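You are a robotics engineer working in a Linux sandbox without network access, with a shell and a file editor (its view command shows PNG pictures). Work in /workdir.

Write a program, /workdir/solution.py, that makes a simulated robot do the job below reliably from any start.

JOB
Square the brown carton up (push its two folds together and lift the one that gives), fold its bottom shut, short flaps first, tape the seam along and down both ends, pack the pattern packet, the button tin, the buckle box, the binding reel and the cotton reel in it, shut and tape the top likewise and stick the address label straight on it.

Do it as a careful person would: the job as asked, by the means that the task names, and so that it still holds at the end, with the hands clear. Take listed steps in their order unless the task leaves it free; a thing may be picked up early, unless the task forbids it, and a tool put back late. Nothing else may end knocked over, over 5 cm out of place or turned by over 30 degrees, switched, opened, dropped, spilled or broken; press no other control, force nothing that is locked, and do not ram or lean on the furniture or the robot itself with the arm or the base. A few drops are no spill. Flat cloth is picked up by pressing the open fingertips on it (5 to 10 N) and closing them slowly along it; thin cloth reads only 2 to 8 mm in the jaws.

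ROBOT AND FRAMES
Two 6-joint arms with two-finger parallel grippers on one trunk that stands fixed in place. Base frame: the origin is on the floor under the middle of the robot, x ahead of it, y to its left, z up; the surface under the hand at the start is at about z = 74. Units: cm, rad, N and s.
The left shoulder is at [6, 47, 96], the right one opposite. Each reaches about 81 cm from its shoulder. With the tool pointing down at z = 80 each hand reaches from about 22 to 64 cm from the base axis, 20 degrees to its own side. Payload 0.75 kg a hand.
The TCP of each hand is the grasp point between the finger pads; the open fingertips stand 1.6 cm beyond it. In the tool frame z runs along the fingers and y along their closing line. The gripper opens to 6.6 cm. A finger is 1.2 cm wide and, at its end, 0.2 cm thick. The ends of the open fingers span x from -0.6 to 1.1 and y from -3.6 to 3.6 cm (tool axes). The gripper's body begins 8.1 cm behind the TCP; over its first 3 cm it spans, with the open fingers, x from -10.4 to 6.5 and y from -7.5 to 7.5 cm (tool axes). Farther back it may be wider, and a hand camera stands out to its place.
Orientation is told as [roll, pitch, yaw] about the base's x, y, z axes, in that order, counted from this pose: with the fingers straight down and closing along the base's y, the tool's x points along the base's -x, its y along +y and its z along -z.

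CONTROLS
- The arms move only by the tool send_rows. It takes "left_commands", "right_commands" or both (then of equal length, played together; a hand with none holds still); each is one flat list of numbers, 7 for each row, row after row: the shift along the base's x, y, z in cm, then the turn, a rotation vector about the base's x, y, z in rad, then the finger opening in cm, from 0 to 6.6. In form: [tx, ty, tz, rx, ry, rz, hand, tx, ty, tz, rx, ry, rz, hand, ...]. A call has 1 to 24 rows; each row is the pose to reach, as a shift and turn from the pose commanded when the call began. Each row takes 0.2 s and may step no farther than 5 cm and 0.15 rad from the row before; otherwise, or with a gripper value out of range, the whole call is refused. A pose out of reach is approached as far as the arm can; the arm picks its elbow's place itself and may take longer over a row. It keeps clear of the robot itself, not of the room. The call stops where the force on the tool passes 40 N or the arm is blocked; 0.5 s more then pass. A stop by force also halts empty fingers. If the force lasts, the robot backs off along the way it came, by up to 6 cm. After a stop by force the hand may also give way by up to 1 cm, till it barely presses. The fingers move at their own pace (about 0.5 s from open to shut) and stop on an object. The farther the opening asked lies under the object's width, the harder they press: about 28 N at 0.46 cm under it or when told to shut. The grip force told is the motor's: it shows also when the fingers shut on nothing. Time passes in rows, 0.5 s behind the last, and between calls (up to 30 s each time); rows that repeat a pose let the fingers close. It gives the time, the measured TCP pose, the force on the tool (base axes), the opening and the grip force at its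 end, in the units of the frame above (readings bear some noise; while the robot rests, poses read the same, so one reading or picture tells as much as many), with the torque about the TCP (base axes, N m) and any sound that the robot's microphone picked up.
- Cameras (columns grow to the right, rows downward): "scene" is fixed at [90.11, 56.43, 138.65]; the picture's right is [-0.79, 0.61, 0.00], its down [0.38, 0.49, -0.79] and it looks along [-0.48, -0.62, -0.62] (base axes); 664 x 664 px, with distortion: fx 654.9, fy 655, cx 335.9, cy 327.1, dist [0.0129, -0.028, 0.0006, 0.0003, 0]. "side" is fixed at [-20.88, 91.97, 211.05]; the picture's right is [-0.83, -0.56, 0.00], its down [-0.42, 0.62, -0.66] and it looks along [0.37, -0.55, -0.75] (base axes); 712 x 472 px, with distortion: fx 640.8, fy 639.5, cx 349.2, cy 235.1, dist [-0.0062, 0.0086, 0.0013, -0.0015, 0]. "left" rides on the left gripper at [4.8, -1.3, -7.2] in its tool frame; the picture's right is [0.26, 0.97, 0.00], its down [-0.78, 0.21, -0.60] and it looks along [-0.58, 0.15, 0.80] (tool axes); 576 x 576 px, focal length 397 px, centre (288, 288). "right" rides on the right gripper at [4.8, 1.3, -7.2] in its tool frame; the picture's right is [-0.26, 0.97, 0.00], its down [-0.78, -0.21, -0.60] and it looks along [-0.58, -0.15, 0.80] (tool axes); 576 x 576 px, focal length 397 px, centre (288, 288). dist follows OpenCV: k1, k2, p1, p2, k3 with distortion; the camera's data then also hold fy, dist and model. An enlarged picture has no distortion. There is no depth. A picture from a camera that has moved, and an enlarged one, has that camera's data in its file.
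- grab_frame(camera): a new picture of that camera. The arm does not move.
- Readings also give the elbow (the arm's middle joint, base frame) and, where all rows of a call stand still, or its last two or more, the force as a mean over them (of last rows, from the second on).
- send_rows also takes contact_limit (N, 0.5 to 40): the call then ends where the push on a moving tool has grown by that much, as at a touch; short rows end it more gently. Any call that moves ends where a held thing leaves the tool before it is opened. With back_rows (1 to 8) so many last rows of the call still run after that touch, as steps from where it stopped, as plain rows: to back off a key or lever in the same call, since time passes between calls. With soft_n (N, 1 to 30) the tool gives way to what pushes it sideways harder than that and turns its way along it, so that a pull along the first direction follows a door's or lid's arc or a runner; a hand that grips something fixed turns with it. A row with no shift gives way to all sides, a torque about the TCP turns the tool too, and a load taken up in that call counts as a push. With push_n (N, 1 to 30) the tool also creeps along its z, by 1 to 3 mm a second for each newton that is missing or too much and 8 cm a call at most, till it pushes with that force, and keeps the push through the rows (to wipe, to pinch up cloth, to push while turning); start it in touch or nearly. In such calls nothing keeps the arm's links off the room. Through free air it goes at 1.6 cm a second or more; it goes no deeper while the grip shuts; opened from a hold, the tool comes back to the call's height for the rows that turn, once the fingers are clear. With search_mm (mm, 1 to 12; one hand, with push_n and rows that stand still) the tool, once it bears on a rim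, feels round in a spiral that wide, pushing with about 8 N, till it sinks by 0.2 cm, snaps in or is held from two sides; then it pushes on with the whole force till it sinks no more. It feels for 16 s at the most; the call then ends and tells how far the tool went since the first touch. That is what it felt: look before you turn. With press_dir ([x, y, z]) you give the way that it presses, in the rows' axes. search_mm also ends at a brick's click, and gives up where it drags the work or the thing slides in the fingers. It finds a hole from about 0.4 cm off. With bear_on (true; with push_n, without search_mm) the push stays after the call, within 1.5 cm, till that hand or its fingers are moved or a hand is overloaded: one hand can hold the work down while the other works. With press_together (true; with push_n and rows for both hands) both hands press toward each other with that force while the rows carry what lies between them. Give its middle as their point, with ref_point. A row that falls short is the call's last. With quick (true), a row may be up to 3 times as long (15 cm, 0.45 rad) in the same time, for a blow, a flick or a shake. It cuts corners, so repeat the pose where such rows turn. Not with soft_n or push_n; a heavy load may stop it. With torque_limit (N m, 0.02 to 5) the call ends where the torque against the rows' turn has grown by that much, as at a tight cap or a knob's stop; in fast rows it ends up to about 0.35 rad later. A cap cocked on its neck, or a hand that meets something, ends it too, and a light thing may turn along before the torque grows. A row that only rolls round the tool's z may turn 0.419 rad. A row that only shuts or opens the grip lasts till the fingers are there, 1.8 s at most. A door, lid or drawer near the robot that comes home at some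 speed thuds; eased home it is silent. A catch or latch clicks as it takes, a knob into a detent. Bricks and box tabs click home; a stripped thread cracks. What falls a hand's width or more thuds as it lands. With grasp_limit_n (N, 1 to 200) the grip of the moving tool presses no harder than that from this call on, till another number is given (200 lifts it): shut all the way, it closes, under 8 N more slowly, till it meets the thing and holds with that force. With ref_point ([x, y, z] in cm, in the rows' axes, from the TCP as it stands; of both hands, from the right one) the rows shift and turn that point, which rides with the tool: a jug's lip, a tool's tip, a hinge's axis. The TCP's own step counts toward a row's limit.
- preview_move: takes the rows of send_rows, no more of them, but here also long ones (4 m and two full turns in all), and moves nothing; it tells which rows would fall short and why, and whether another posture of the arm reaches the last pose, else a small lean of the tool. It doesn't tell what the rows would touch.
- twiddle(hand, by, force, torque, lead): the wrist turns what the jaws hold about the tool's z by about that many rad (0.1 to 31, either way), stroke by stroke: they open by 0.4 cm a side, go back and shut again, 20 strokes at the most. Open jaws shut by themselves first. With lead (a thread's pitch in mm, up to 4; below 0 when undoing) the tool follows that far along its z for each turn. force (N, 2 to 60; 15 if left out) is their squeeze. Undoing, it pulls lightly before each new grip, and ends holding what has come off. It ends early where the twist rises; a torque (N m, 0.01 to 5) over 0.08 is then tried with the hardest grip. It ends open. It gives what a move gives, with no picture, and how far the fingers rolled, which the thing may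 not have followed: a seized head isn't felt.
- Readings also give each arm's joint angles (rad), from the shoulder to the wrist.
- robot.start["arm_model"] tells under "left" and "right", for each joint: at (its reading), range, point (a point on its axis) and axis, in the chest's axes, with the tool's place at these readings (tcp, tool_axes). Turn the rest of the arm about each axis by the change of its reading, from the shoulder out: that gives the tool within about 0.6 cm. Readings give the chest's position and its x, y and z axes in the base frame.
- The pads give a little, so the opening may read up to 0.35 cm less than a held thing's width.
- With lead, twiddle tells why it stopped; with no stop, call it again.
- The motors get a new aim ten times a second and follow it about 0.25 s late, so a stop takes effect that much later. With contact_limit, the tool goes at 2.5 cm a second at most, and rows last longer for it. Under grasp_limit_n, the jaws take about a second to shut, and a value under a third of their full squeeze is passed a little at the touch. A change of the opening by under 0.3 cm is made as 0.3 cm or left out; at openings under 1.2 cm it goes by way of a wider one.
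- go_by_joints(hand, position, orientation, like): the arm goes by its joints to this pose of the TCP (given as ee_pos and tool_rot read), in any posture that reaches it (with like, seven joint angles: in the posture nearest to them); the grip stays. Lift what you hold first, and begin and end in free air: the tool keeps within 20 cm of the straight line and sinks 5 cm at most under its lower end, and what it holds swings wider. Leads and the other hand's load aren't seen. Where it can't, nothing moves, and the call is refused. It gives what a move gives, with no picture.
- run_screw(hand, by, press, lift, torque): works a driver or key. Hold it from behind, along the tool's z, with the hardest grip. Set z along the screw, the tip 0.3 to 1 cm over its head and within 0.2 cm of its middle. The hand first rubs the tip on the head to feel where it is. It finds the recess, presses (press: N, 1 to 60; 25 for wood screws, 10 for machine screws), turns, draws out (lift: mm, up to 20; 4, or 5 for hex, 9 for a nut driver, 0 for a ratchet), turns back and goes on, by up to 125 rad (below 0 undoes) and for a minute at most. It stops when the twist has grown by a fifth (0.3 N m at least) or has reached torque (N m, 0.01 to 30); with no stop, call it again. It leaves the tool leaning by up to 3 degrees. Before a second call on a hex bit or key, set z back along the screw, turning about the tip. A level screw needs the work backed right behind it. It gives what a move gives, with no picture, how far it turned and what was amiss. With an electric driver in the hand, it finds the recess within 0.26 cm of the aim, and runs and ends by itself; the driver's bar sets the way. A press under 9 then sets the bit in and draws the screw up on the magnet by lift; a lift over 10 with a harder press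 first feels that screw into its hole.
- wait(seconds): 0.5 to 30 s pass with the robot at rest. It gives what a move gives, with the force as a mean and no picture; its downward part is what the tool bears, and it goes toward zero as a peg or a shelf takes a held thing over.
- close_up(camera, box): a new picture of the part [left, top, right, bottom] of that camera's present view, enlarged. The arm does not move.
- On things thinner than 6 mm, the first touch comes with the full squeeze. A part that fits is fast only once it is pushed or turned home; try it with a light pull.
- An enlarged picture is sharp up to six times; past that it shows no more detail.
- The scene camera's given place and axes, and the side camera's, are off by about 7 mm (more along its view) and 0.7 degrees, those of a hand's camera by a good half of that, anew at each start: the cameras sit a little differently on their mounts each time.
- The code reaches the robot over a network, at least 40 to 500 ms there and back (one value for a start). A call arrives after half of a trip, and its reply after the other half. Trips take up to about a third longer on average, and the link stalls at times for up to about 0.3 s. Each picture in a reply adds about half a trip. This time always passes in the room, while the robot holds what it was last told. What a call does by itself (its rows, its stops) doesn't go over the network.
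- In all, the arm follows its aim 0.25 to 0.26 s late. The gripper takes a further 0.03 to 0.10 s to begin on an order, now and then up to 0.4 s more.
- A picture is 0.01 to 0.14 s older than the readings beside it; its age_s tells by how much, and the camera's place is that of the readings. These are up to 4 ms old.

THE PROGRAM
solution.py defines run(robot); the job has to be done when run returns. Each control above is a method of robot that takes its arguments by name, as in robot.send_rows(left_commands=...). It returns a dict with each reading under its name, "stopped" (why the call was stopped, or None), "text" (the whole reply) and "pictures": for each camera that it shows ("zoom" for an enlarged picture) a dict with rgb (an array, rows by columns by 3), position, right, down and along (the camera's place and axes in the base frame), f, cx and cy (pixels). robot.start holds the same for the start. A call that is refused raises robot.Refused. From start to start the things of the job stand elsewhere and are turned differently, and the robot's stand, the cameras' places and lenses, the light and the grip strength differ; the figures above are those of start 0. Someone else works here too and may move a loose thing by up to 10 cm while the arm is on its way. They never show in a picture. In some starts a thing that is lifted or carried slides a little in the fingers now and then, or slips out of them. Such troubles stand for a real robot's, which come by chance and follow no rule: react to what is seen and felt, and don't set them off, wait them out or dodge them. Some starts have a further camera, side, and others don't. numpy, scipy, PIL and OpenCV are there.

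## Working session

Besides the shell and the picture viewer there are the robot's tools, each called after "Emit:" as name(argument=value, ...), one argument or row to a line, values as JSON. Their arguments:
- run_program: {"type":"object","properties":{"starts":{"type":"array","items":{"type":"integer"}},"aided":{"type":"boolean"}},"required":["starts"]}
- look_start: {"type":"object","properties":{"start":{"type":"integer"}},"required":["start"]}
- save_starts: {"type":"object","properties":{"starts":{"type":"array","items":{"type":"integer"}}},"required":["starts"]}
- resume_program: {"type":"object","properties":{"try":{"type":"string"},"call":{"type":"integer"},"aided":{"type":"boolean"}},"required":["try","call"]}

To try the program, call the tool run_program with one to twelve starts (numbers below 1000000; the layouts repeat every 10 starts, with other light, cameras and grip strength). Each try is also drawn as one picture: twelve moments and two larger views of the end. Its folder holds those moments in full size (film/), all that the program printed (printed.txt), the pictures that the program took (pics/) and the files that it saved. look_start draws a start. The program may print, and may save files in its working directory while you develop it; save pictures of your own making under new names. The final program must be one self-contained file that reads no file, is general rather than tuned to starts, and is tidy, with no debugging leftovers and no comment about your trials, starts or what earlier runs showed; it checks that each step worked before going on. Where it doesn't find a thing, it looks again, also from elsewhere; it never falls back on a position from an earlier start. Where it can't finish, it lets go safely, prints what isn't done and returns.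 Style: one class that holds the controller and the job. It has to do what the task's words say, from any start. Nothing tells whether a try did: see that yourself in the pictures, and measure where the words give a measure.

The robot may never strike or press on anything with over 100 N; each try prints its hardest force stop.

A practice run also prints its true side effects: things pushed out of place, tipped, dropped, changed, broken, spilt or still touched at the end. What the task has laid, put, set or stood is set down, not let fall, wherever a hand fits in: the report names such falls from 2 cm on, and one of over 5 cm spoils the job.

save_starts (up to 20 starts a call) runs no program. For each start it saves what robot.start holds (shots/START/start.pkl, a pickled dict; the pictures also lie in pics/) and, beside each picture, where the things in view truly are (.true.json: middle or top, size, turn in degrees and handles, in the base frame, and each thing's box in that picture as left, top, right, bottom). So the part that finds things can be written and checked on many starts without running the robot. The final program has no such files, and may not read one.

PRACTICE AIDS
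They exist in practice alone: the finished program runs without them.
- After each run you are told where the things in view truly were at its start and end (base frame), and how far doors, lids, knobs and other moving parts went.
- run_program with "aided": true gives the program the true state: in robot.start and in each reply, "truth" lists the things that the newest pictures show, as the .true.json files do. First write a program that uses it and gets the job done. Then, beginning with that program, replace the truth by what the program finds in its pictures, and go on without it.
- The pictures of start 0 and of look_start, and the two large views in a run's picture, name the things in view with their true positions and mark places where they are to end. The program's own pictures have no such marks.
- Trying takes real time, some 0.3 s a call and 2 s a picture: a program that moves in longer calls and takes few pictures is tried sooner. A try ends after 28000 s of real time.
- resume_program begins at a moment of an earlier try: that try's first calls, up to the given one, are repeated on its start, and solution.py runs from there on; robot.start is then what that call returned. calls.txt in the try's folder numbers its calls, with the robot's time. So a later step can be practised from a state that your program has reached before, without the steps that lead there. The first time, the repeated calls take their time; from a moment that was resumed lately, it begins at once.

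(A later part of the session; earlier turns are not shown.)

```bash
cd /workdir && ls && wc -l src/*.py && cat exp.py
```

```text
base.py
dry.py
dry2.py
drymore.py
ed.py
exp.py
fake.py
fin.py
final.py
fit2.py
fit3.pkl
fit3.py
fit4.py
fit_0044.jpg
fit_0047.jpg
fit_0062.jpg
fit_0071.jpg
fit_0076.jpg
fit_0088.jpg
fit_0093.jpg
fit_0103.jpg
fit_0108.jpg
fit_0115.jpg
fit_0126.jpg
fitk.py
geo.py
guns.pkl
keys
kin.py
last.sh
lastn.sh
lastz.sh
lg.sh
lib.py
log.txt
mk.sh
mkkeys.py
mont.py
old
pf.py
pics
reach.py
rec.pkl
runs
shots
solution.py
src
start0
t1.py
t10.py
t11.py
t12.py
t13.py
t14.py
t15.py
t16.py
t17.py
t18.py
t18b.py
t19.py
t2.py
t20.py
t21.py
t22.py
t23.py
t24.py
t25.py
t26.py
t27.py
t28.py
t29.py
t3.py
t30.py
t31.py
t32.py
t33.py
t34.py
t35.py
t36.py
t37.py
t38.py
t39.py
t4.py
t40.py
t41.py
t42.py
t43.py
t44.py
t45.py
t46.py
t47.py
t48.py
t49.py
t5.py
t50.py
t51.py
t52.py
t53.py
t54.py
t55.py
t56.py
t57.py
t58.py
t59.py
t6.py
t60.py
t61.py
t62.py
t63.py
t64.py
t65.py
t66.py
t67.py
t68.py
t69.py
t7.py
t70.py
t71.py
t72.py
t73.py
t74.py
t75.py
t76.py
t8.py
t9.py
tcam.py
v
views.pkl
vis.py
vp.py
which
wrap.py
   183 src/00_head.py
   381 src/05_sight.py
     1 src/09_class.py
   201 src/10_motion.py
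   186 src/20_look.py
   178 src/30_square.py
   183 src/40_turn.py
   259 src/50_tape.py
    56 src/60_flip.py
   143 src/70_pack.py
    92 src/80_label.py
    36 src/85_job.py
   128 src/90_dev.py
  2027 total
def run(robot):
    s=fresh(robot)
    play(s)
```

```bash
cd /workdir && cp old/final076.py solution.py && cat src/70_pack.py
```

```text
    # ---------------------------------------------------------------- packing

    def spread(self):
        """Bend both long flaps outward, so that a hand gets in between them."""
        def push(angle, clear=0.0, force=0.0, rise=0.0):
            hands = []
            for hand in HANDS:
                out, own = np.cross(along, UP) * MIRROR[hand], -along * MIRROR[hand]
                R = tool_axes(-UP * cosd(28) - own * sind(28), np.cross(own, UP))
                hinge = rim + out * WIDE / 2 + own / 2 + UP * rise
                hands.append(self.on_flap(hinge, -out, angle, R, 5.3, clear, force=force))
            return hands

        rim, along = self.rim, self.along
        left, right = push(0, 1.8, 0, 5)
        self.swing(left=(left[0] + UP * 2 + along * 4, left[1], 0), right=(right[0] + UP * 2 - along * 4, right[1], 0))
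        self.both([(left, right), push(0, 1.8)])
        self.both([push(a, 0, np.interp(a, [0, 15, 90], [0, 5, 10])) for a in (0, 10, 20, 30, 38, 45)], 1.2)
        self.both([push(35), push(20), push(5, 1), push(5, 1, 0, 6)], 2)
        self.move(**{h: self.shifted(h, UP * 4 - along * MIRROR[h] * 10) for h in HANDS})
        self.place(rim, azimuth(along), self.shear, [-SPLAY, 0] * 2)
        self.note("spread", rim)

    def put_in(self, good, sought, nudge):
        """Take one of the goods from above and set it down in the carton; False if it doesn't get to its place."""
        def putting():
            """The thing's place in the carton, the fingertips' place from there, and the tool's axes."""
            R = tool_axes(-UP * cosd(good.lean) - self.along * sind(good.lean), np.cross(self.along, UP))
            return (vec(*self.rim[:2], TABLE + 2 * CARD + good.level) + self.along * good.place,
                    self.along * good.grip + UP * max(1.5, good.size[2] - 0.8) + R[:, 2] * 0.7, R)

        def taking(x, y, yaw, support=BOARD, free=np.full(GRID.shape[:2], 9.0)):
            """Of the ways to grip the thing, the one that is easy to reach and keeps the hand clear.

            The hand leans out for a thing far off, and away from the carton for one close to that."""
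            def option(T, aside, pitch):
                tips, R = vec(x, y, support) + T @ hold, T @ R_put @ turn(heading(90), pitch)
                lean = np.interp(stretch("left", *at_tip(tips, R)), [56, 61.4, 64, 68], [0, 15, 15, 27])
                tilt = turn(np.cross(UP, self.along), aside) @ turn(np.cross(tips - SHOULDER["left"], UP), lean)
                p, R = at_tip(tips, tilt @ R, side=nudge)
                q, between = postures("left", p, R)[0], mapped(free, p + np.outer((-1, 1), R @ vec(0, 3.6, 0))).min()
                close = sum(cost for margin, cost in ((4, 2), (2.5, 5), (1.5, 12), (0.3, 30))
                            if self.headroom("left", p, R, margin, 0))
                awkward = (np.abs(q - easy).sum() + 3 * max(stretch("left", p, R) - 55, 0)
                           + 20 * max(0.45 - q[4], 0.2 - room(q), 0) + 99 * (room(q - self.offset["left"]) < 0.06))
                low = max(TABLE + 6.5 - (p + OUTLINE[OUTLINE[:, 2] < -6] @ R.T)[:, 2].min(), 0)
                askew = aside * (0.6 + lean) + abs(pitch) * (0.6 + low ** 2 / 25)
                return close + awkward + askew + 5 * max(1.8 - between, 0), p, R

            yaws = np.arange(0, 360, 15) if len(sought.yaws) == 1 else (yaw, yaw + 180)
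            options = [option(turn(UP, a - azimuth(self.along)), aside, pitch)
                       for a in yaws for aside in (0, 5, 10) for pitch in (0, -18, 18, -35, 35)]
            return min(options, key=lambda option: option[0])[1:]

        def approach(x, y, yaw):
            R = taking(x, y, yaw)[1]
            self.swing(left=(vec(x, y, sought.height) - R @ vec(-2, 0, 11), R, OPEN))

        def held():
            return min(good.size[:2]) - 0.7 < self.reply["left_finger_gap"] < good.size[1] + 0.3

        self.sight(hands=["right"])
        spot, hold, R_put = putting()
        easy = postures("left", *at_tip(spot + hold, R_put))[0]
        around, reach = (np.mean(self.picked, axis=0), 27) if self.picked else (vec(48, 38, TABLE), 35)
        if self.fallen is not None:
            around, reach = self.fallen, 30
        place = self.close_in(sought, "left", self.find(sought, "left", around, reach), approach)
        view = self.view("left")
        coloured = np.any([masks(view)[0] for masks in (PALE, YELLOW, GREEN, BLUE)], axis=0)
        others = (overhead(view, coloured, BOARD + 2.2) > 0.5) & (self.free < 3)
        free = distances(others & (np.linalg.norm(GRID - place[:2], axis=2) > good.size[0] / 2 + 0.8)) * STEP
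        support = BOARD if place[3] > BOARD - 0.5 and self.clearance(place[None]) < 3 else TABLE
        p, R = taken = taking(*place[:3], support, free)
        self.note(f"fingers free {mapped(free, p + np.outer((-1, 1), R @ vec(0, 3.6, 0)))} support {support} lean {np.degrees(np.arcsin(R[2]))[:2]} room {self.headroom('left', p, R, 1.5, 0):.1f}")
        above = self.swing(left=(p + UP * 8, R)) and self.move(2.5, left=(p + UP * 3, R))
        if above and np.linalg.norm(self.lag("left")) < 1.6:
            self.settle("left", within=0.15)
            if self.still_there(sought, "left", place) and self.move(1.0, left=(p, R)) and self.lag("left")[2] > -0.7:
                self.grip("left", 0)
        self.note(f"{sought.name} gap {self.reply['left_finger_gap']} {self.reply['left_finger_force']}", p, 14, ["left"])
        gripped, rise = held(), UP * (HIGH + FLAP + 2 - good.level)
        if gripped and self.fallen is None:
            self.picked.append(vec(*place[:2], TABLE))
        body = block(vec(*place[:2], support + good.size[2] / 2), turn(UP, place[2]), good.size)
        self.load["left"] = [(body - p) @ R]
        p, R = at_tip(spot + hold, R_put)
        over = gripped and self.move(2, left=(taken[0] + UP * 8, taken[1])) and self.swing(left=(p + rise, R))
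        if over and self.follow(1.5, left=[(p + UP * 6, R), (p + UP * 3, R)]):
            self.settle("left")
            self.move(0.7, left=(p - UP * 0.1, R))
        self.note(f"put gap {self.reply['left_finger_gap']}", spot + UP * 10, 18, ["left"])
        down = over and held() and np.linalg.norm((self.pose("left")[0] - p) * (1, 1, 0.55)) < 1.5
        if over and not down and self.move(2, left=(p + rise, R)) and held():
            self.swing(left=(taken[0] + UP * 8, taken[1]))
            self.move(1.0, left=taken)
        if gripped and not held():
            self.fallen = vec(*self.tips("left")[:2], TABLE)
        self.grip("left", min(good.size[1] + 1.4, OPEN) if down else OPEN)
        del self.load["left"]
        self.move(2, left=self.shifted("left", rise if down else UP * 6))
        return down

    def pack_one(self, name):
        """Put one of the goods in. If it slips out, look for it in all its guises, last of all in the carton."""
        guises, self.fallen = [(good, sought) for good, sought in GUISES if sought.name == name], None
        for nudge in (0, 0, 0.3, -0.3) * 2:
            for good, sought in guises:
                self.park(*HANDS)
                with suppress(LookupError):
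                    if self.put_in(good, sought, nudge):
                        return
                    break
            else:
                for _, sought in guises if self.fallen is not None else ():
                    with suppress(LookupError):
                        self.find(sought, "left", vec(*self.rim[:2], TABLE), 15, in_carton=True)
                        return
                raise RuntimeError(f"the {name} is not to be seen")
        raise RuntimeError(f"the {name} does not get into the carton")

    def pack(self):
        self.spread()
        for name in GOODS:
            self.pack_one(name)
        self.park(*HANDS)

    def shut_top(self):
        """Fold in the short flaps of the packed carton, turn it for the tape gun and fold the long ones."""
        self.sight([-SPLAY, 0] * 2, hands=HANDS)
        for _ in range(3):
            self.fold_shorts()
            self.park(*HANDS)
            self.sight([-SPLAY, 66] * 2, hands=HANDS)
            if self.flaps[1::2].min() > 35:
                break
        else:
            raise RuntimeError("the short flaps do not stay folded")
        self.anchor("right")
        self.draw_round(vec(39, -5, 0), 146)
        self.sight([-SPLAY, 66] * 2, hands=["left"])
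        self.fold_long(SPLAY)
```

```bash
cd /workdir && diff <(cat old/src076/[0-8]*.py) <(cat src/[0-8]*.py)
```

```text
57,65c57,64
< # The goods: their size, the colours looked for from afar and from close by, the width of a round one's coloured part,
< # where they are gripped (from their middle), their place in the carton (along it and above its floor) and the lean of
< # the hand there.
< Good = namedtuple("Good", "size colours mark grip place level lean")
< GOODS = {"pattern packet": Good((13.0, 5.6, 2.0), ("pale", "pale"), None, -1.2, 2.2, 0.0, 6),
<          "button tin": Good((5.4, 5.4, 2.4), ("yellow", "yellow"), 4.3, 0.0, -1.3, 2.0, 10),
<          "buckle box": Good((5.6, 4.0, 2.2), ("blue", "blue"), None, 0.0, 4.9, 2.0, -5),
<          "binding reel": Good((5.2, 5.2, 2.2), ("green", "green"), 4.1, 0.0, -0.7, 4.4, 10),
<          "cotton reel": Good((3.6, 3.6, 5.0), ("white on red", "pale"), 3.45, 0.0, -7.2, 0.0, 30)}
---
> # The goods: their size, where they are gripped (from their middle), their place in the carton (along it and above its
> # floor) and the lean of the hand there.
> Good = namedtuple("Good", "size grip place level lean")
> GOODS = {"pattern packet": Good((13.0, 5.6, 2.0), -1.2, 2.2, 0.0, 6),
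>          "button tin": Good((5.4, 5.4, 2.4), 0.0, -1.3, 2.0, 10),
>          "buckle box": Good((5.6, 4.0, 2.2), 0.0, 4.9, 2.0, -5),
>          "binding reel": Good((5.2, 5.2, 2.2), 0.0, -0.7, 4.4, 10),
>          "cotton reel": Good((3.6, 3.6, 5.0), 0.0, -7.2, 0.0, 30)}
422a422
>         crimson = (red > 0.45) & (yellow < 0.5 * red)
426,427c426,427
<                  "white": white, "pale": white | (red > 0.3),
<                  "white on red": white & grown(cleaned((red > 0.45) & (yellow < 0.5 * red)), 3.6 * centimetre)}[colour]
---
>                  "red": crimson, "white": white, "pale": white | (red > 0.3),
>                  "white on red": white & grown(cleaned(crimson), 3.6 * centimetre)}[colour]
445a446,455
> def ink_masks(view):
>     """The pixels amid black and red print on something pale, and all others."""
>     centimetre = view.f / (view.origin[2] - TABLE)
>     light = np.nan_to_num(view.light)
>     paper = cv2.morphologyEx(light, cv2.MORPH_CLOSE, np.ones((2 * int(0.2 * centimetre) + 3,) * 2, np.uint8))
>     ink = (light < 0.78 * paper) & (paper > 0.45) | (view.red > 0.45) & (view.yellow < 0.75 * view.red)
>     printed = cleaned(grown(grown(ink, centimetre), -centimetre), 0.4 * centimetre)
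>     return printed, ~printed & np.isfinite(view.light)
> 
> 
452,459c462,469
< def good_shape(good):
<     """What is looked for of one of the goods: a disc on its top, or its whole body."""
<     def shape(x, y, yaw, support=BOARD):
<         if good.mark:
<             depth = good.size[2] if good.mark > good.size[0] - 0.5 else 0.02
<             return [disc(vec(x, y, support + good.size[2] - depth / 2), np.eye(3), good.mark, depth)]
<         return [block(vec(x, y, support + good.size[2] / 2), turn(UP, yaw), good.size)]
<     return shape
---
> def guise(name, signs, masks, part, support=BOARD, size=None):
>     """One way in which one of the goods may show: by a part of it, told from the middle of its underside."""
>     def shape(x, y, yaw, height=support):
>         return [vec(x, y, height) + part @ turn(UP, yaw * oblong).T]
> 
>     good = GOODS[name]._replace(size=size or GOODS[name].size)
>     oblong = good.size[0] != good.size[1]
>     return good, Sought(name, signs, masks, shape, support + good.size[2], range(0, 180, 10) if oblong else [0])
545a556,564
> PALE, YELLOW, BLUE, GREEN, RED = map(colour_masks, ("pale", "yellow", "blue", "green", "red"))
> # Each of the goods as it is laid out; then the pale ones as they show on the bare table, and the cotton reel lying.
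> GUISES = [guise("pattern packet", PALE, PALE, block(UP * 1.0, np.eye(3), (13.0, 5.6, 2.0))),
>           guise("button tin", YELLOW, YELLOW, disc(UP * 2.39, np.eye(3), 4.3, 0.02)),
>           guise("buckle box", BLUE, BLUE, block(UP * 1.1, np.eye(3), (5.6, 4.0, 2.2))),
>           guise("binding reel", GREEN, GREEN, disc(UP * 2.19, np.eye(3), 4.1, 0.02)),
>           guise("cotton reel", colour_masks("white on red"), PALE, disc(UP * 2.5, np.eye(3), 3.45, 5.0)),
>           guise("pattern packet", ink_masks, ink_masks, block(UP * 2.0, np.eye(3), (11.6, 4.0, 0.02)), TABLE),
>           guise("cotton reel", RED, RED, disc(UP * 1.8, turn(heading(0), 90), 3.2, 4.4), TABLE, (3.6, 5.0, 3.6))]
569c588
<         self.grasp = self.gun = self.rest = self.taped = None
---
>         self.grasp = self.gun = self.rest = self.taped = self.fallen = None
824c843
<     def find(self, sought, hand, around, reach=35, ruled_out=()):
---
>     def find(self, sought, hand, around, reach=35, ruled_out=(), in_carton=False):
827a847,849
>         if "carton" in self.blocks:
>             spots = np.abs((GRID - self.rim[:2]) @ turn(UP, azimuth(self.along))[:2, :2])
>             region &= (spots < (LONG / 2, WIDE / 2)).all(axis=2) == in_carton
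838c860
<         raise RuntimeError(f"the {sought.name} is not to be seen")
---
>         raise LookupError(f"the {sought.name} is not to be seen")
857c879
<         raise RuntimeError(f"the {sought.name} cannot be made out from close by")
---
>         raise LookupError(f"the {sought.name} cannot be made out from close by")
1350c1372
<     def take_gun(self):
---
>     def take_gun(self, fallen=False):
1362c1384
<             if self.rest is None or np.linalg.norm((self.gun - self.rest)[:2]) > 4.5:
---
>             if self.rest is None or not fallen and np.linalg.norm((self.gun - self.rest)[:2]) > 4.5:
1385c1407,1416
<         """Lay the gun down where it was first taken from."""
---
>         """Lay the gun down where it was first taken from; if it slips out on the way, take it up again for that."""
>         for _ in range(3):
>             if self.reply["right_finger_gap"] < 1.2:
>                 del self.load["right"]
>                 self.park("right")
>                 self.gun = self.find(TAPE_GUN, "right", vec(*(self.rim[:2] + self.rest[:2]) / 2, TABLE))
>                 self.take_gun(fallen=True)
>             self.swing_gun(self.over_gun(*self.rest, 12))
>             if self.reply["right_finger_gap"] >= 1.2:
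>                 break
1387d1417
<         self.swing_gun(self.over_gun(*self.gun, 12))
1623c1653
<     def put_in(self, name):
---
>     def put_in(self, good, sought, nudge):
1635,1636c1665,1666
<             def option(T, aside):
<                 tips, R = vec(x, y, support) + T @ hold, T @ R_put
---
>             def option(T, aside, pitch):
>                 tips, R = vec(x, y, support) + T @ hold, T @ R_put @ turn(heading(90), pitch)
1639c1669
<                 p, R = at_tip(tips, tilt @ R)
---
>                 p, R = at_tip(tips, tilt @ R, side=nudge)
1641c1671
<                 close = sum(cost for margin, cost in ((4, 2), (2.5, 5), (1.5, 12))
---
>                 close = sum(cost for margin, cost in ((4, 2), (2.5, 5), (1.5, 12), (0.3, 30))
1644,1648c1674,1681
<                            + 20 * max(0.45 - q[4], 0.2 - room(q), 0))
<                 return close + awkward + 5 * max(1.8 - between, 0) + aside * (0.6 + lean), p, R
< 
<             yaws = np.arange(0, 360, 15) if good.mark else (yaw, yaw + 180)
<             options = [option(turn(UP, a - azimuth(self.along)), aside) for a in yaws for aside in (0, 5, 10)]
---
>                            + 20 * max(0.45 - q[4], 0.2 - room(q), 0) + 99 * (room(q - self.offset["left"]) < 0.06))
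>                 low = max(TABLE + 6.5 - (p + OUTLINE[OUTLINE[:, 2] < -6] @ R.T)[:, 2].min(), 0)
>                 askew = aside * (0.6 + lean) + abs(pitch) * (0.6 + low ** 2 / 25)
>                 return close + awkward + askew + 5 * max(1.8 - between, 0), p, R
> 
>             yaws = np.arange(0, 360, 15) if len(sought.yaws) == 1 else (yaw, yaw + 180)
>             options = [option(turn(UP, a - azimuth(self.along)), aside, pitch)
>                        for a in yaws for aside in (0, 5, 10) for pitch in (0, -18, 18, -35, 35)]
1656c1689
<             return -0.7 < self.reply["left_finger_gap"] - good.size[1] < 0.3
---
>             return min(good.size[:2]) - 0.7 < self.reply["left_finger_gap"] < good.size[1] + 0.3
1658,1660d1690
<         good = GOODS[name]
<         sought = Sought(name, *map(colour_masks, good.colours), good_shape(good),
<                         BOARD + good.size[2], [0] if good.mark else range(0, 180, 10))
1664a1695,1696
>         if self.fallen is not None:
>             around, reach = self.fallen, 30
1667,1668c1699,1700
<         coloured = np.any([colour_masks(colour)(view)[0] for colour in ("pale", "yellow", "green", "blue")], axis=0)
<         others = overhead(view, coloured, BOARD + 2.2) > 0.5
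---
>         coloured = np.any([masks(view)[0] for masks in (PALE, YELLOW, GREEN, BLUE)], axis=0)
>         others = (overhead(view, coloured, BOARD + 2.2) > 0.5) & (self.free < 3)
1670,1671c1702,1704
<         p, R = taken = taking(*place[:3], BOARD if place[3] > BOARD - 0.5 else TABLE, free)
<         self.note(f"fingers free {mapped(free, p + np.outer((-1, 1), R @ vec(0, 3.6, 0)))}")
---
>         support = BOARD if place[3] > BOARD - 0.5 and self.clearance(place[None]) < 3 else TABLE
>         p, R = taken = taking(*place[:3], support, free)
>         self.note(f"fingers free {mapped(free, p + np.outer((-1, 1), R @ vec(0, 3.6, 0)))} support {support} lean {np.degrees(np.arcsin(R[2]))[:2]} room {self.headroom('left', p, R, 1.5, 0):.1f}")
1677c1710,1712
<         if held():
---
>         self.note(f"{sought.name} gap {self.reply['left_finger_gap']} {self.reply['left_finger_force']}", p, 14, ["left"])
>         gripped, rise = held(), UP * (HIGH + FLAP + 2 - good.level)
>         if gripped and self.fallen is None:
1679,1680c1714,1715
<         self.note(f"{name} gap {self.reply['left_finger_gap']} {self.reply['left_finger_force']}", p, 14, ["left"])
<         rise = UP * (HIGH + FLAP + 2 - good.level)
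---
>         body = block(vec(*place[:2], support + good.size[2] / 2), turn(UP, place[2]), good.size)
>         self.load["left"] = [(body - p) @ R]
1682,1683c1717
<         self.load["left"] = [(block(spot + UP * good.size[2] / 2, turn(UP, azimuth(self.along)), good.size) - p) @ R]
<         over = held() and self.move(2, left=(taken[0] + UP * 8, taken[1])) and self.swing(left=(p + rise, R))
---
>         over = gripped and self.move(2, left=(taken[0] + UP * 8, taken[1])) and self.swing(left=(p + rise, R))
1688c1722
<         down = over and held() and np.linalg.norm(self.pose("left")[0] - p) < 1.5
---
>         down = over and held() and np.linalg.norm((self.pose("left")[0] - p) * (1, 1, 0.55)) < 1.5
1691a1726,1727
>         if gripped and not held():
>             self.fallen = vec(*self.tips("left")[:2], TABLE)
1697,1701c1733,1737
<     def pack(self):
<         """Put all the goods in; one that slips out on the way is looked for anew."""
<         self.spread()
<         for name in GOODS:
<             for _ in range(8):
---
>     def pack_one(self, name):
>         """Put one of the goods in. If it slips out, look for it in all its guises, last of all in the carton."""
>         guises, self.fallen = [(good, sought) for good, sought in GUISES if sought.name == name], None
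>         for nudge in (0, 0, 0.3, -0.3) * 2:
>             for good, sought in guises:
1703c1739,1741
<                 if self.put_in(name):
---
>                 with suppress(LookupError):
>                     if self.put_in(good, sought, nudge):
>                         return
1706c1744,1754
<                 raise RuntimeError(f"the {name} does not get into the carton")
---
>                 for _, sought in guises if self.fallen is not None else ():
>                     with suppress(LookupError):
>                         self.find(sought, "left", vec(*self.rim[:2], TABLE), 15, in_carton=True)
>                         return
>                 raise RuntimeError(f"the {name} is not to be seen")
>         raise RuntimeError(f"the {name} does not get into the carton")
> 
>     def pack(self):
>         self.spread()
>         for name in GOODS:
>             self.pack_one(name)
```

```bash
cd /workdir && cat src/00_head.py src/20_look.py
```

```text
"""Square a flat carton, tape its bottom, pack it, tape its top and label it, with two arms."""
import re
from collections import namedtuple
from contextlib import suppress
from types import SimpleNamespace

import cv2
import numpy as np
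from scipy.ndimage import map_coordinates
from scipy.optimize import least_squares
from scipy.spatial.transform import Rotation

HANDS = ("left", "right")
UP = np.array([0.0, 0.0, 1.0])
# The tool's axes where roll, pitch and yaw read zero.
DOWNWARD = np.diag([-1.0, 1.0, -1.0])
# The table's height, and how high things stand on it.
TABLE, CLUTTER = 74.0, 8.5

# Arm: shoulder places, link lengths (cm), joint ranges (rad) and joint stiffness (N m / rad).
SHOULDER = {"left": np.array([6.0, 47.0, 96.0]), "right": np.array([6.0, -47.0, 96.0])}
MIRROR = {"left": -1.0, "right": 1.0}
UPPER_ARM, FOREARM, HAND, ELBOW_OFFSET = 30.594, 30.0, 19.97, np.arctan2(6, 30)
JOINT_RANGE = np.array([[-3.054, 3.054], [-1.815, 1.2217], [0.035, 3.1067],
                        [-3.054, 3.054], [-1.8326, 2.199], [-3.054, 3.054]])
STIFFNESS = np.array([76.0, 150.0, 230.0, 65.0, 100.0, 15.0])
# Droop of each joint (mrad) for a cm of lever of elbow, wrist, hand and hand camera.
WEIGHT = np.array([[0, 0, 0, 0], [0.172, 0.349, 0.37, -0.09], [0, 0.283, 0, 0],
                   [0, 0, 0.97, -0.04], [0, 0, 0.72, -0.19], [0, 0, 0, 0.48]])
# Friction of each joint: a fixed part (mrad), and a share of its droop.
FRICTION = np.array([[4.8, 2.1, 2.0, 3.2, 2.6, 6.3], [0, 0.53, 0.88, 0.07, 0.11, 0]])
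# The fingertips: how far they are beyond the TCP, their middle and half width along the tool's x, and two openings.
TIP, MIDDLE, EDGE, OPEN, SPREAD = 1.6, 0.39, 0.49, 6.6, 5.0
# A finger's faces near its end: where they lie in the tool's x and, from the opening, in its y, and how they slope.
FINGER_X, FINGER_Y = [(-0.1, -0.4), (0.88, 0.19)], [(0, 0.12), (0.15, 0.47)]
# How far the six joints (degrees), a hand camera's place (cm) and its axes (degrees) may be from what is read.
ARM_SPREAD = [1.3, 0.7, 0.7, 3, 1.5, 3, 0.35, 0.35, 0.35, 0.4, 0.4, 0.4]

# Points that outline a hand, in tool axes from the TCP.
OUTLINE = np.array([(x, side * y, z) for side in (-1, 1) for x, y, z in [
    (0, 3.6, 1.6), (0, 0.5, 1.6), (1.8, 4.5, -3), (-1.8, 4.5, -3),
    (2.8, 7.5, -8.1), (-2.8, 7.5, -8.1), (2.8, 7.5, -12), (-2.8, 7.5, -12),
    (6.5, 2.3, -6.5), (6.5, 2.3, -9), (-7, 2.2, -9), (-10.4, 2.2, -10), (-10.4, 2.2, -14),
    (3.5, 3.5, -16), (-3.5, 3.5, -16), (3.5, 3.5, -23), (-3.5, 3.5, -23)]])

# Carton, between its creases.
LONG, WIDE, HIGH, FLAP, CARD, SLOT = 22.0, 15.0, 10.1, 7.5, 0.35, 0.7
# How far the long flaps stay bent outward while the carton is packed.
SPLAY = 18

# Tape gun, in its own axes: x from handle to roller, z along the roller.
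ROLLER, ROLLER_RADIUS, HANDLE = np.array([14.25, -5.0, 0.0]), 1.15, np.array([-5.2, -1.7, 0.0])
ROLL, ROLL_RADIUS = np.array([3.7, 0.6, 0.0]), 5.35
GUN_OUTLINE = np.array([(x, y, z) for z in (-2.9, 2.9)
                        for x, y in [(15.4, -6.2), (15.4, -2.5), (8, 5), (3.7, 6.3), (-2, 3), (-15.3, -1.7)]])

# The goods: their size, where they are gripped (from their middle), their place in the carton (along it and above its
# floor) and the lean of the hand there.
Good = namedtuple("Good", "size grip place level lean")
GOODS = {"pattern packet": Good((13.0, 5.6, 2.0), -1.2, 2.2, 0.0, 6),
         "button tin": Good((5.4, 5.4, 2.4), 0.0, -1.3, 2.0, 10),
         "buckle box": Good((5.6, 4.0, 2.2), 0.0, 4.9, 2.0, -5),
         "binding reel": Good((5.2, 5.2, 2.2), 0.0, -0.7, 4.4, 10),
         "cotton reel": Good((3.6, 3.6, 5.0), 0.0, -7.2, 0.0, 30)}
# The boards that the goods lie on; the label's size, and its height on the feeder.
BOARD = TABLE + 0.9
LABEL, FEEDER = (11.4, 7.6, 0.02), TABLE + 8.4


def vec(*values):
    return np.array(values, float)


def unit(v):
    return np.asarray(v, float) / np.linalg.norm(v)


def sind(a):
    return np.sin(np.radians(a))


def cosd(a):
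    return np.cos(np.radians(a))


def heading(a):
    """The level unit vector at an azimuth in degrees."""
    return vec(cosd(a), sind(a), 0)


def azimuth(v):
    return np.degrees(np.arctan2(v[1], v[0]))


def rotation(rotvec):
    return Rotation.from_rotvec(rotvec).as_matrix()


def turn(axis, degrees):
    return rotation(unit(axis) * np.radians(degrees))


def rotvec(R):
    return Rotation.from_matrix(R).as_rotvec()


def tool_axes(z, y):
    """Tool axes with the fingers along z and their closing line as near to y as it gets."""
    z = unit(z)
    y = unit(y - z * (y @ z))
    return np.column_stack([np.cross(y, z), y, z])


def about_y(a):
    c, s = np.cos(a), np.sin(a)
    return np.array([[c, 0, s], [0, 1, 0], [-s, 0, c]])


def about_z(a):
    c, s = np.cos(a), np.sin(a)
    return np.array([[c, -s, 0], [s, c, 0], [0, 0, 1]])


def forward(hand, q):
    """The TCP's place and axes at the six joint angles q."""
    m = MIRROR[hand]
    waist = about_z(m * q[0])
    fore = waist @ about_y(q[1] + q[2])
    R = fore @ about_z(m * q[3]) @ about_y(q[4]) @ about_z(m * q[5])
    upper = waist @ about_y(q[1] + ELBOW_OFFSET)
    return SHOULDER[hand] + upper[:, 2] * UPPER_ARM + fore[:, 2] * FOREARM + R[:, 2] * HAND, R


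def stretch(hand, p, R):
    """How far the wrist is from the shoulder with the tool at this pose."""
    return np.linalg.norm(p - R[:, 2] * HAND - SHOULDER[hand])


def postures(hand, p, R):
    """The two sets of joint angles that reach a pose, or come nearest to it."""
    m = MIRROR[hand]
    w = p - R[:, 2] * HAND - SHOULDER[hand]
    waist = np.arctan2(w[1], w[0])
    bend = np.arccos(np.clip((w @ w - UPPER_ARM ** 2 - FOREARM ** 2) / (2 * UPPER_ARM * FOREARM), -1, 0.95))
    lift = (np.arctan2(np.hypot(w[0], w[1]), w[2])
            - np.arctan2(FOREARM * np.sin(bend), UPPER_ARM + FOREARM * np.cos(bend)))
    M = (about_z(waist) @ about_y(lift + bend)).T @ R
    roll, pitch, spin = np.arctan2(M[1, 2], M[0, 2]), np.arccos(np.clip(M[2, 2], -1, 1)), np.arctan2(M[2, 1], -M[2, 0])
    arm = [m * waist, lift - ELBOW_OFFSET, bend + ELBOW_OFFSET]
    return (vec(*arm, m * roll, pitch, m * spin),
            vec(*arm, m * (roll - np.copysign(np.pi, roll)), -pitch, m * (spin - np.copysign(np.pi, spin))))


def room(q):
    """The least distance of a joint from the end of its range."""
    return min((q - JOINT_RANGE[:, 0]).min(), (JOINT_RANGE[:, 1] - q).min())


def nearest_posture(hand, p, R, near):
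    return min(postures(hand, p, R), key=lambda q: np.abs(q - near).sum())


def yielding(hand, q):
    """The joints' droop under the arm's weight, and their give for a force and a torque (N, N cm) at the TCP."""
    def marks(q):
        p, R = forward(hand, q)
        spin = R @ axes.T
        return vec(*p, spin[2, 1], spin[0, 2], spin[1, 0],
                   UPPER_ARM * np.cos(q[1] + ELBOW_OFFSET), p[2] - R[2, 2] * HAND, R[2, 2] * 10, R[2, 0] * 10)

    axes = forward(hand, q)[1]
    slopes = (np.array([marks(q + 1e-5 * e) for e in np.eye(6)]) - marks(q)) / 1e-5
    return -(slopes[:, 6:] * WEIGHT).sum(axis=1) / 1000, slopes[:, :6] / STIFFNESS[:, None] / 100


def wrench(force, lever=np.zeros(3)):
    """A force that acts at `lever` from the TCP, with its torque."""
    return vec(*force, *np.cross(lever, force))


def at_tip(point, R, edge=0.0, side=0.0):
    """The TCP pose that puts the fingertips' middle at a point, or a spot beside it along the tool's x and y."""
    return point - R @ vec(MIDDLE + edge, side, TIP), R

    # ---------------------------------------------------------------- looking

    def seen(self, camera, picture):
        """A picture as a view from its camera's given place; a hand camera's is told in tool axes."""
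        rgb, f, centre = picture["rgb"], picture["f"], vec(picture["cx"], picture["cy"])
        if "dist" in picture:
            lens = [np.array([[f, 0, centre[0]], [0, fy, centre[1]], [0, 0, 1]]) for fy in (picture["fy"], f)]
            rgb = cv2.undistort(rgb, lens[0], vec(*picture["dist"]), None, lens[1])
        light, red, yellow, self.white[camera] = tones(rgb, self.white.get(camera))
        axes = Rotation.from_matrix(np.transpose([picture["right"], picture["down"], picture["along"]])).as_matrix()
        view = SimpleNamespace(origin=vec(*picture["position"]), axes=axes, f=f, centre=centre,
                               light=light, red=red, yellow=yellow)
        if camera in HANDS:
            view.joints = self.joints(camera) - self.offset[camera]
            if camera in self.lens:
                view.origin, view.axes = self.lens[camera].origin, self.lens[camera].axes
            else:
                R = Rotation.from_euler("xyz", self.reply[camera + "_tool_rot"]).as_matrix() @ DOWNWARD
                view.origin, view.axes = (view.origin - self.reply[camera + "_ee_pos"]) @ R, R.T @ axes
        return view

    def snap(self, camera, target=None, reach=20):
        """A new view; a fixed camera's is enlarged to what lies within reach of a target."""
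        if camera in HANDS or target is None:
            return self.seen(camera, self.robot.grab_frame(camera=camera)["pictures"][camera])
        lens = self.lens[camera]
        half = min(reach * lens.f / np.linalg.norm(target - lens.origin), min(lens.size) / 2 - 1)
        middle = np.clip(project(lens, target), half, vec(*lens.size) - half)
        box = [int(x) for x in (*(middle - half), *(middle + half))]
        return self.seen(camera, self.robot.close_up(camera=camera, box=box)["pictures"]["zoom"])

    def view(self, camera, target=None, reach=20):
        """A new view from the camera's true place; what the arms hide is NaN."""
        view, solids = moved(self.snap(camera, target, reach), self.mount[camera]), []
        if camera in HANDS:
            view = carried(view, *self.pose(camera))
        for hand in HANDS:
            p, R = self.pose(hand)
            body = [part.reshape(-1, 3)
                    for part in np.split(OUTLINE.reshape(2, -1, 3), [4, 8, 13], axis=1)[1:] if hand != camera]
            solids += [p + part @ R.T for part in body + fingers(self.reply[hand + "_finger_gap"], 7)]
            solids.append(np.vstack([joint + CUBE * 4.5
                                     for joint in (p - R[:, 2] * HAND, self.reply[hand + "_elbow"])]))
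        hidden = grown(covered(view, solids), 9 if camera in HANDS else 4)
        view.light[hidden] = view.red[hidden] = view.yellow[hidden] = np.nan
        return view

    def outlooks(self, hand, target, near=24, far=42):
        """Easy postures from which a hand's camera has a target in sight above the fingers, the nearest first."""
        lens, chance, poses = self.lens[hand], np.random.default_rng(0), []
        for _ in range(900):
            along = turn(heading(chance.uniform(0, 360)), chance.uniform(0, 42)) @ -UP
            right = unit(np.cross(heading(chance.uniform(0, 360)), along))
            camera = turn(right, -chance.uniform(10, 22)) @ np.transpose([right, np.cross(along, right), along])
            R = camera @ lens.axes.T
            p = target - along * chance.uniform(near, far) - R @ lens.origin
            q = postures(hand, p, R)[0]
            easy = 28 < stretch(hand, p, R) < 58 and room(q) > 0.25 and q[4] > 0.45 and abs(q[3]) < 1.3
            if easy and not self.headroom(hand, p, R):
                poses.append((np.abs(q - self.planned[hand]).sum(), q))
        return [q for _, q in sorted(poses, key=lambda pose: pose[0])]

    @staticmethod
    def varied(postures, count):
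        """The first of some postures, and those that differ most from the ones taken before."""
        taken = postures[:1]
        while 0 < len(taken) < count:
            taken.append(max(postures, key=lambda q: min(np.linalg.norm((q - other) * (3, 3, 3, 1.5, 1.5, 0.7))
                                                         for other in taken)))
        return taken

    def park(self, *hands):
        """Take hands up and aside, out of the way and out of the fixed cameras' sight."""
        self.swing(**{h: (vec(32, -MIRROR[h] * 52, 108), tool_axes(-UP, heading(90))) for h in hands})

    def find(self, sought, hand, around, reach=35, ruled_out=(), in_carton=False):
        """Roughly where a thing lies and how it is turned, from the fixed cameras and, failing those, a hand's."""
        views = [self.view(camera, around, reach) for camera in self.fixed]
        region = np.linalg.norm(GRID - around[:2], axis=2) < reach
        if "carton" in self.blocks:
            spots = np.abs((GRID - self.rim[:2]) @ turn(UP, azimuth(self.along))[:2, :2])
            region &= (spots < (LONG / 2, WIDE / 2)).all(axis=2) == in_carton
        for spot in ruled_out:
            region &= np.linalg.norm(GRID - spot, axis=2) > 4
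        for tries, q in enumerate(self.varied(self.outlooks(hand, around, 30, 45), 5) + [None]):
            place, shown = search(views, sought, region)
            self.note(f"search {sought.name} {place} {shown:.2f}")
            if shown > max(0.4 - 0.1 * tries, 0.15):
                return place
            if q is not None:
                self.swing(**{hand: forward(hand, q)})
                views.append(self.view(hand))
        raise LookupError(f"the {sought.name} is not to be seen")

    def close_in(self, sought, hand, place, approach, cameras=()):
        """Bring a hand up to a thing until its camera shows it where it is expected; gives x, y, yaw and height."""
        height, misses = sought.shape.__defaults__, []
        for _ in range(6):
            approach(*place[:3])
            around, bumped = vec(*place[:2], sought.height), self.reply["stopped"]
            views = [self.view(camera, around) for camera in (hand, *cameras)]
            x, against, length = match(views, sought.masks, sought.shape,
                                       [[*place[:3], *height]], [3, 3, 15, 0.3], (1.2, 4, 12))
            if bumped or against > 0.25 or length < 6:
                self.park(hand)
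                misses.append(place[:2])
                place = self.find(sought, hand, around, 25, misses[1:])
            elif np.linalg.norm((x - [*place[:3], 0]) * (1, 1, 0.1, 0)) > 2:
                place = x
            else:
                return x
        raise LookupError(f"the {sought.name} cannot be made out from close by")

    def still_there(self, sought, hand, place, cameras=()):
        """Whether a thing still lies where it was seen, now that the hand is about to take it."""
        views = [self.view(camera, vec(*place[:2], sought.height)) for camera in (hand, *cameras)]
        x, against, length = match(views, sought.masks, sought.shape, [place], [1, 1, 5, 0.2], (1.2,))
        return against < 0.3 and length > 3 and np.linalg.norm(x[:2] - place[:2]) < 1.1

    def calibrate(self):
        """From many views of the flat carton, learn the errors of arms and cameras, and where the table is free."""
        for _ in range(3):
            self.park(*HANDS)
            carton = self.find(FLAT_CARTON, "left", vec(42, 0, TABLE))
            middle, series = vec(*carton[:2], TABLE) - heading(carton[2]) * WIDE / 2, {}
            before = {camera: self.snap(camera, middle, 26) for camera in self.fixed}
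            for hand in HANDS:
                series[hand] = []
                for q in sorted(self.varied(self.outlooks(hand, middle, 27), 7), key=lambda q: q[5]):
                    self.swing(**{hand: (*forward(hand, q), OPEN)})
                    series[hand].append(self.snap(hand))
                self.park(hand)
            carton, errors, against = arm_errors(series, carton)
            mounts = {camera: camera_error([before[camera], self.snap(camera, middle, 26)], lying(*carton))
                      for camera in self.fixed}
            self.note(f"calibrated {carton} {against:.3f} {errors['left'][:6]} {errors['right'][:6]} {vec(*(100 * m[1] for m in mounts.values()))}")
            if against < 0.06 and min(doubt for _, doubt in mounts.values()) < 0.1:
                break
        else:
            raise RuntimeError("the views of the flat carton do not agree")
        self.fixed = [camera for camera in self.fixed if mounts[camera][1] < 0.1]
        self.mount.update({camera: mounts[camera][0] for camera in self.fixed})
        maps = []
        for hand in HANDS:
            self.offset[hand], self.mount[hand] = np.radians(errors[hand][:6]), errors[hand][6:]
            self.adopt(hand)
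            for view in series[hand]:
                view = carried(moved(view, self.mount[hand]), *forward(hand, view.joints + self.offset[hand]))
                maps.append(overhead(view, (view.light > 0.6) | card_masks(view)[0], TABLE + 0.5))
        free = (np.nansum(maps, axis=0) > 0.35 * np.isfinite(maps).sum(axis=0)) | (GRID[..., 0] < 32)
        free = cleaned(~cleaned(~free), 6)
        self.free = (distances(~free) - distances(free)) * STEP
        self.rim, self.along = vec(*carton[:2], TABLE), heading(carton[2])

    def clearance(self, points):
        """How far places on the table are from what lies on it beside the carton."""
        return mapped(self.free, points) - STEP / 2

    def locate(self, shape, guesses, spread, hands=(), reach=22):
        """Fit a shape of the carton to new pictures; the hands named go and look too if those leave a doubt."""
        middle = np.mean(shape(*guesses[0]), axis=(0, 1))
        views = [self.view(camera, middle, reach) for camera in self.fixed]
        looks = [(hand, q) for hand in hands for q in self.varied(self.outlooks(hand, middle, 34, 46), 2)]
        for hand, q in looks + [(None, None)]:
            x, against, length = match(views, card_masks, shape, guesses, spread, (2.5, 6, 14))
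            if against < 0.1 and length > 25:
                return x
            if hand:
                self.swing(**{hand: forward(hand, q)})
                views.append(self.view(hand))
                self.park(hand)
        raise RuntimeError("the carton is not as it should be")

    def sight(self, flaps=None, hands=(), slack=2.0):
        """Look where the standing carton is now; its upper flaps are about as told: far, left, near, right."""
        guess = [*self.rim[:2], azimuth(self.along), self.shear, *(self.flaps if flaps is None else flaps)]
        x = self.locate(standing(self.rim[2]), [guess], [slack, slack, 4 * slack, 5 * slack, 10, 10, 10, 10], hands)
        self.place(vec(*x[:2], self.rim[2]), x[2], x[3], x[4:])

    def place(self, rim, yaw, shear, flaps):
        """Keep in mind where the carton stands, and keep the hands' ways clear of it."""
        self.rim, self.along, self.shear, self.flaps = rim, heading(yaw), shear, vec(*flaps)
        lean = np.maximum(-sind(self.flaps), 0).reshape(2, 2).max(axis=0) * FLAP
        self.blocks["carton"] = (rim, self.along, LONG / 2 + lean[1] + abs(cosd(shear)) * WIDE / 2, WIDE / 2 + lean[0],
                                 rim[2] + FLAP * cosd(self.flaps).max())
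```

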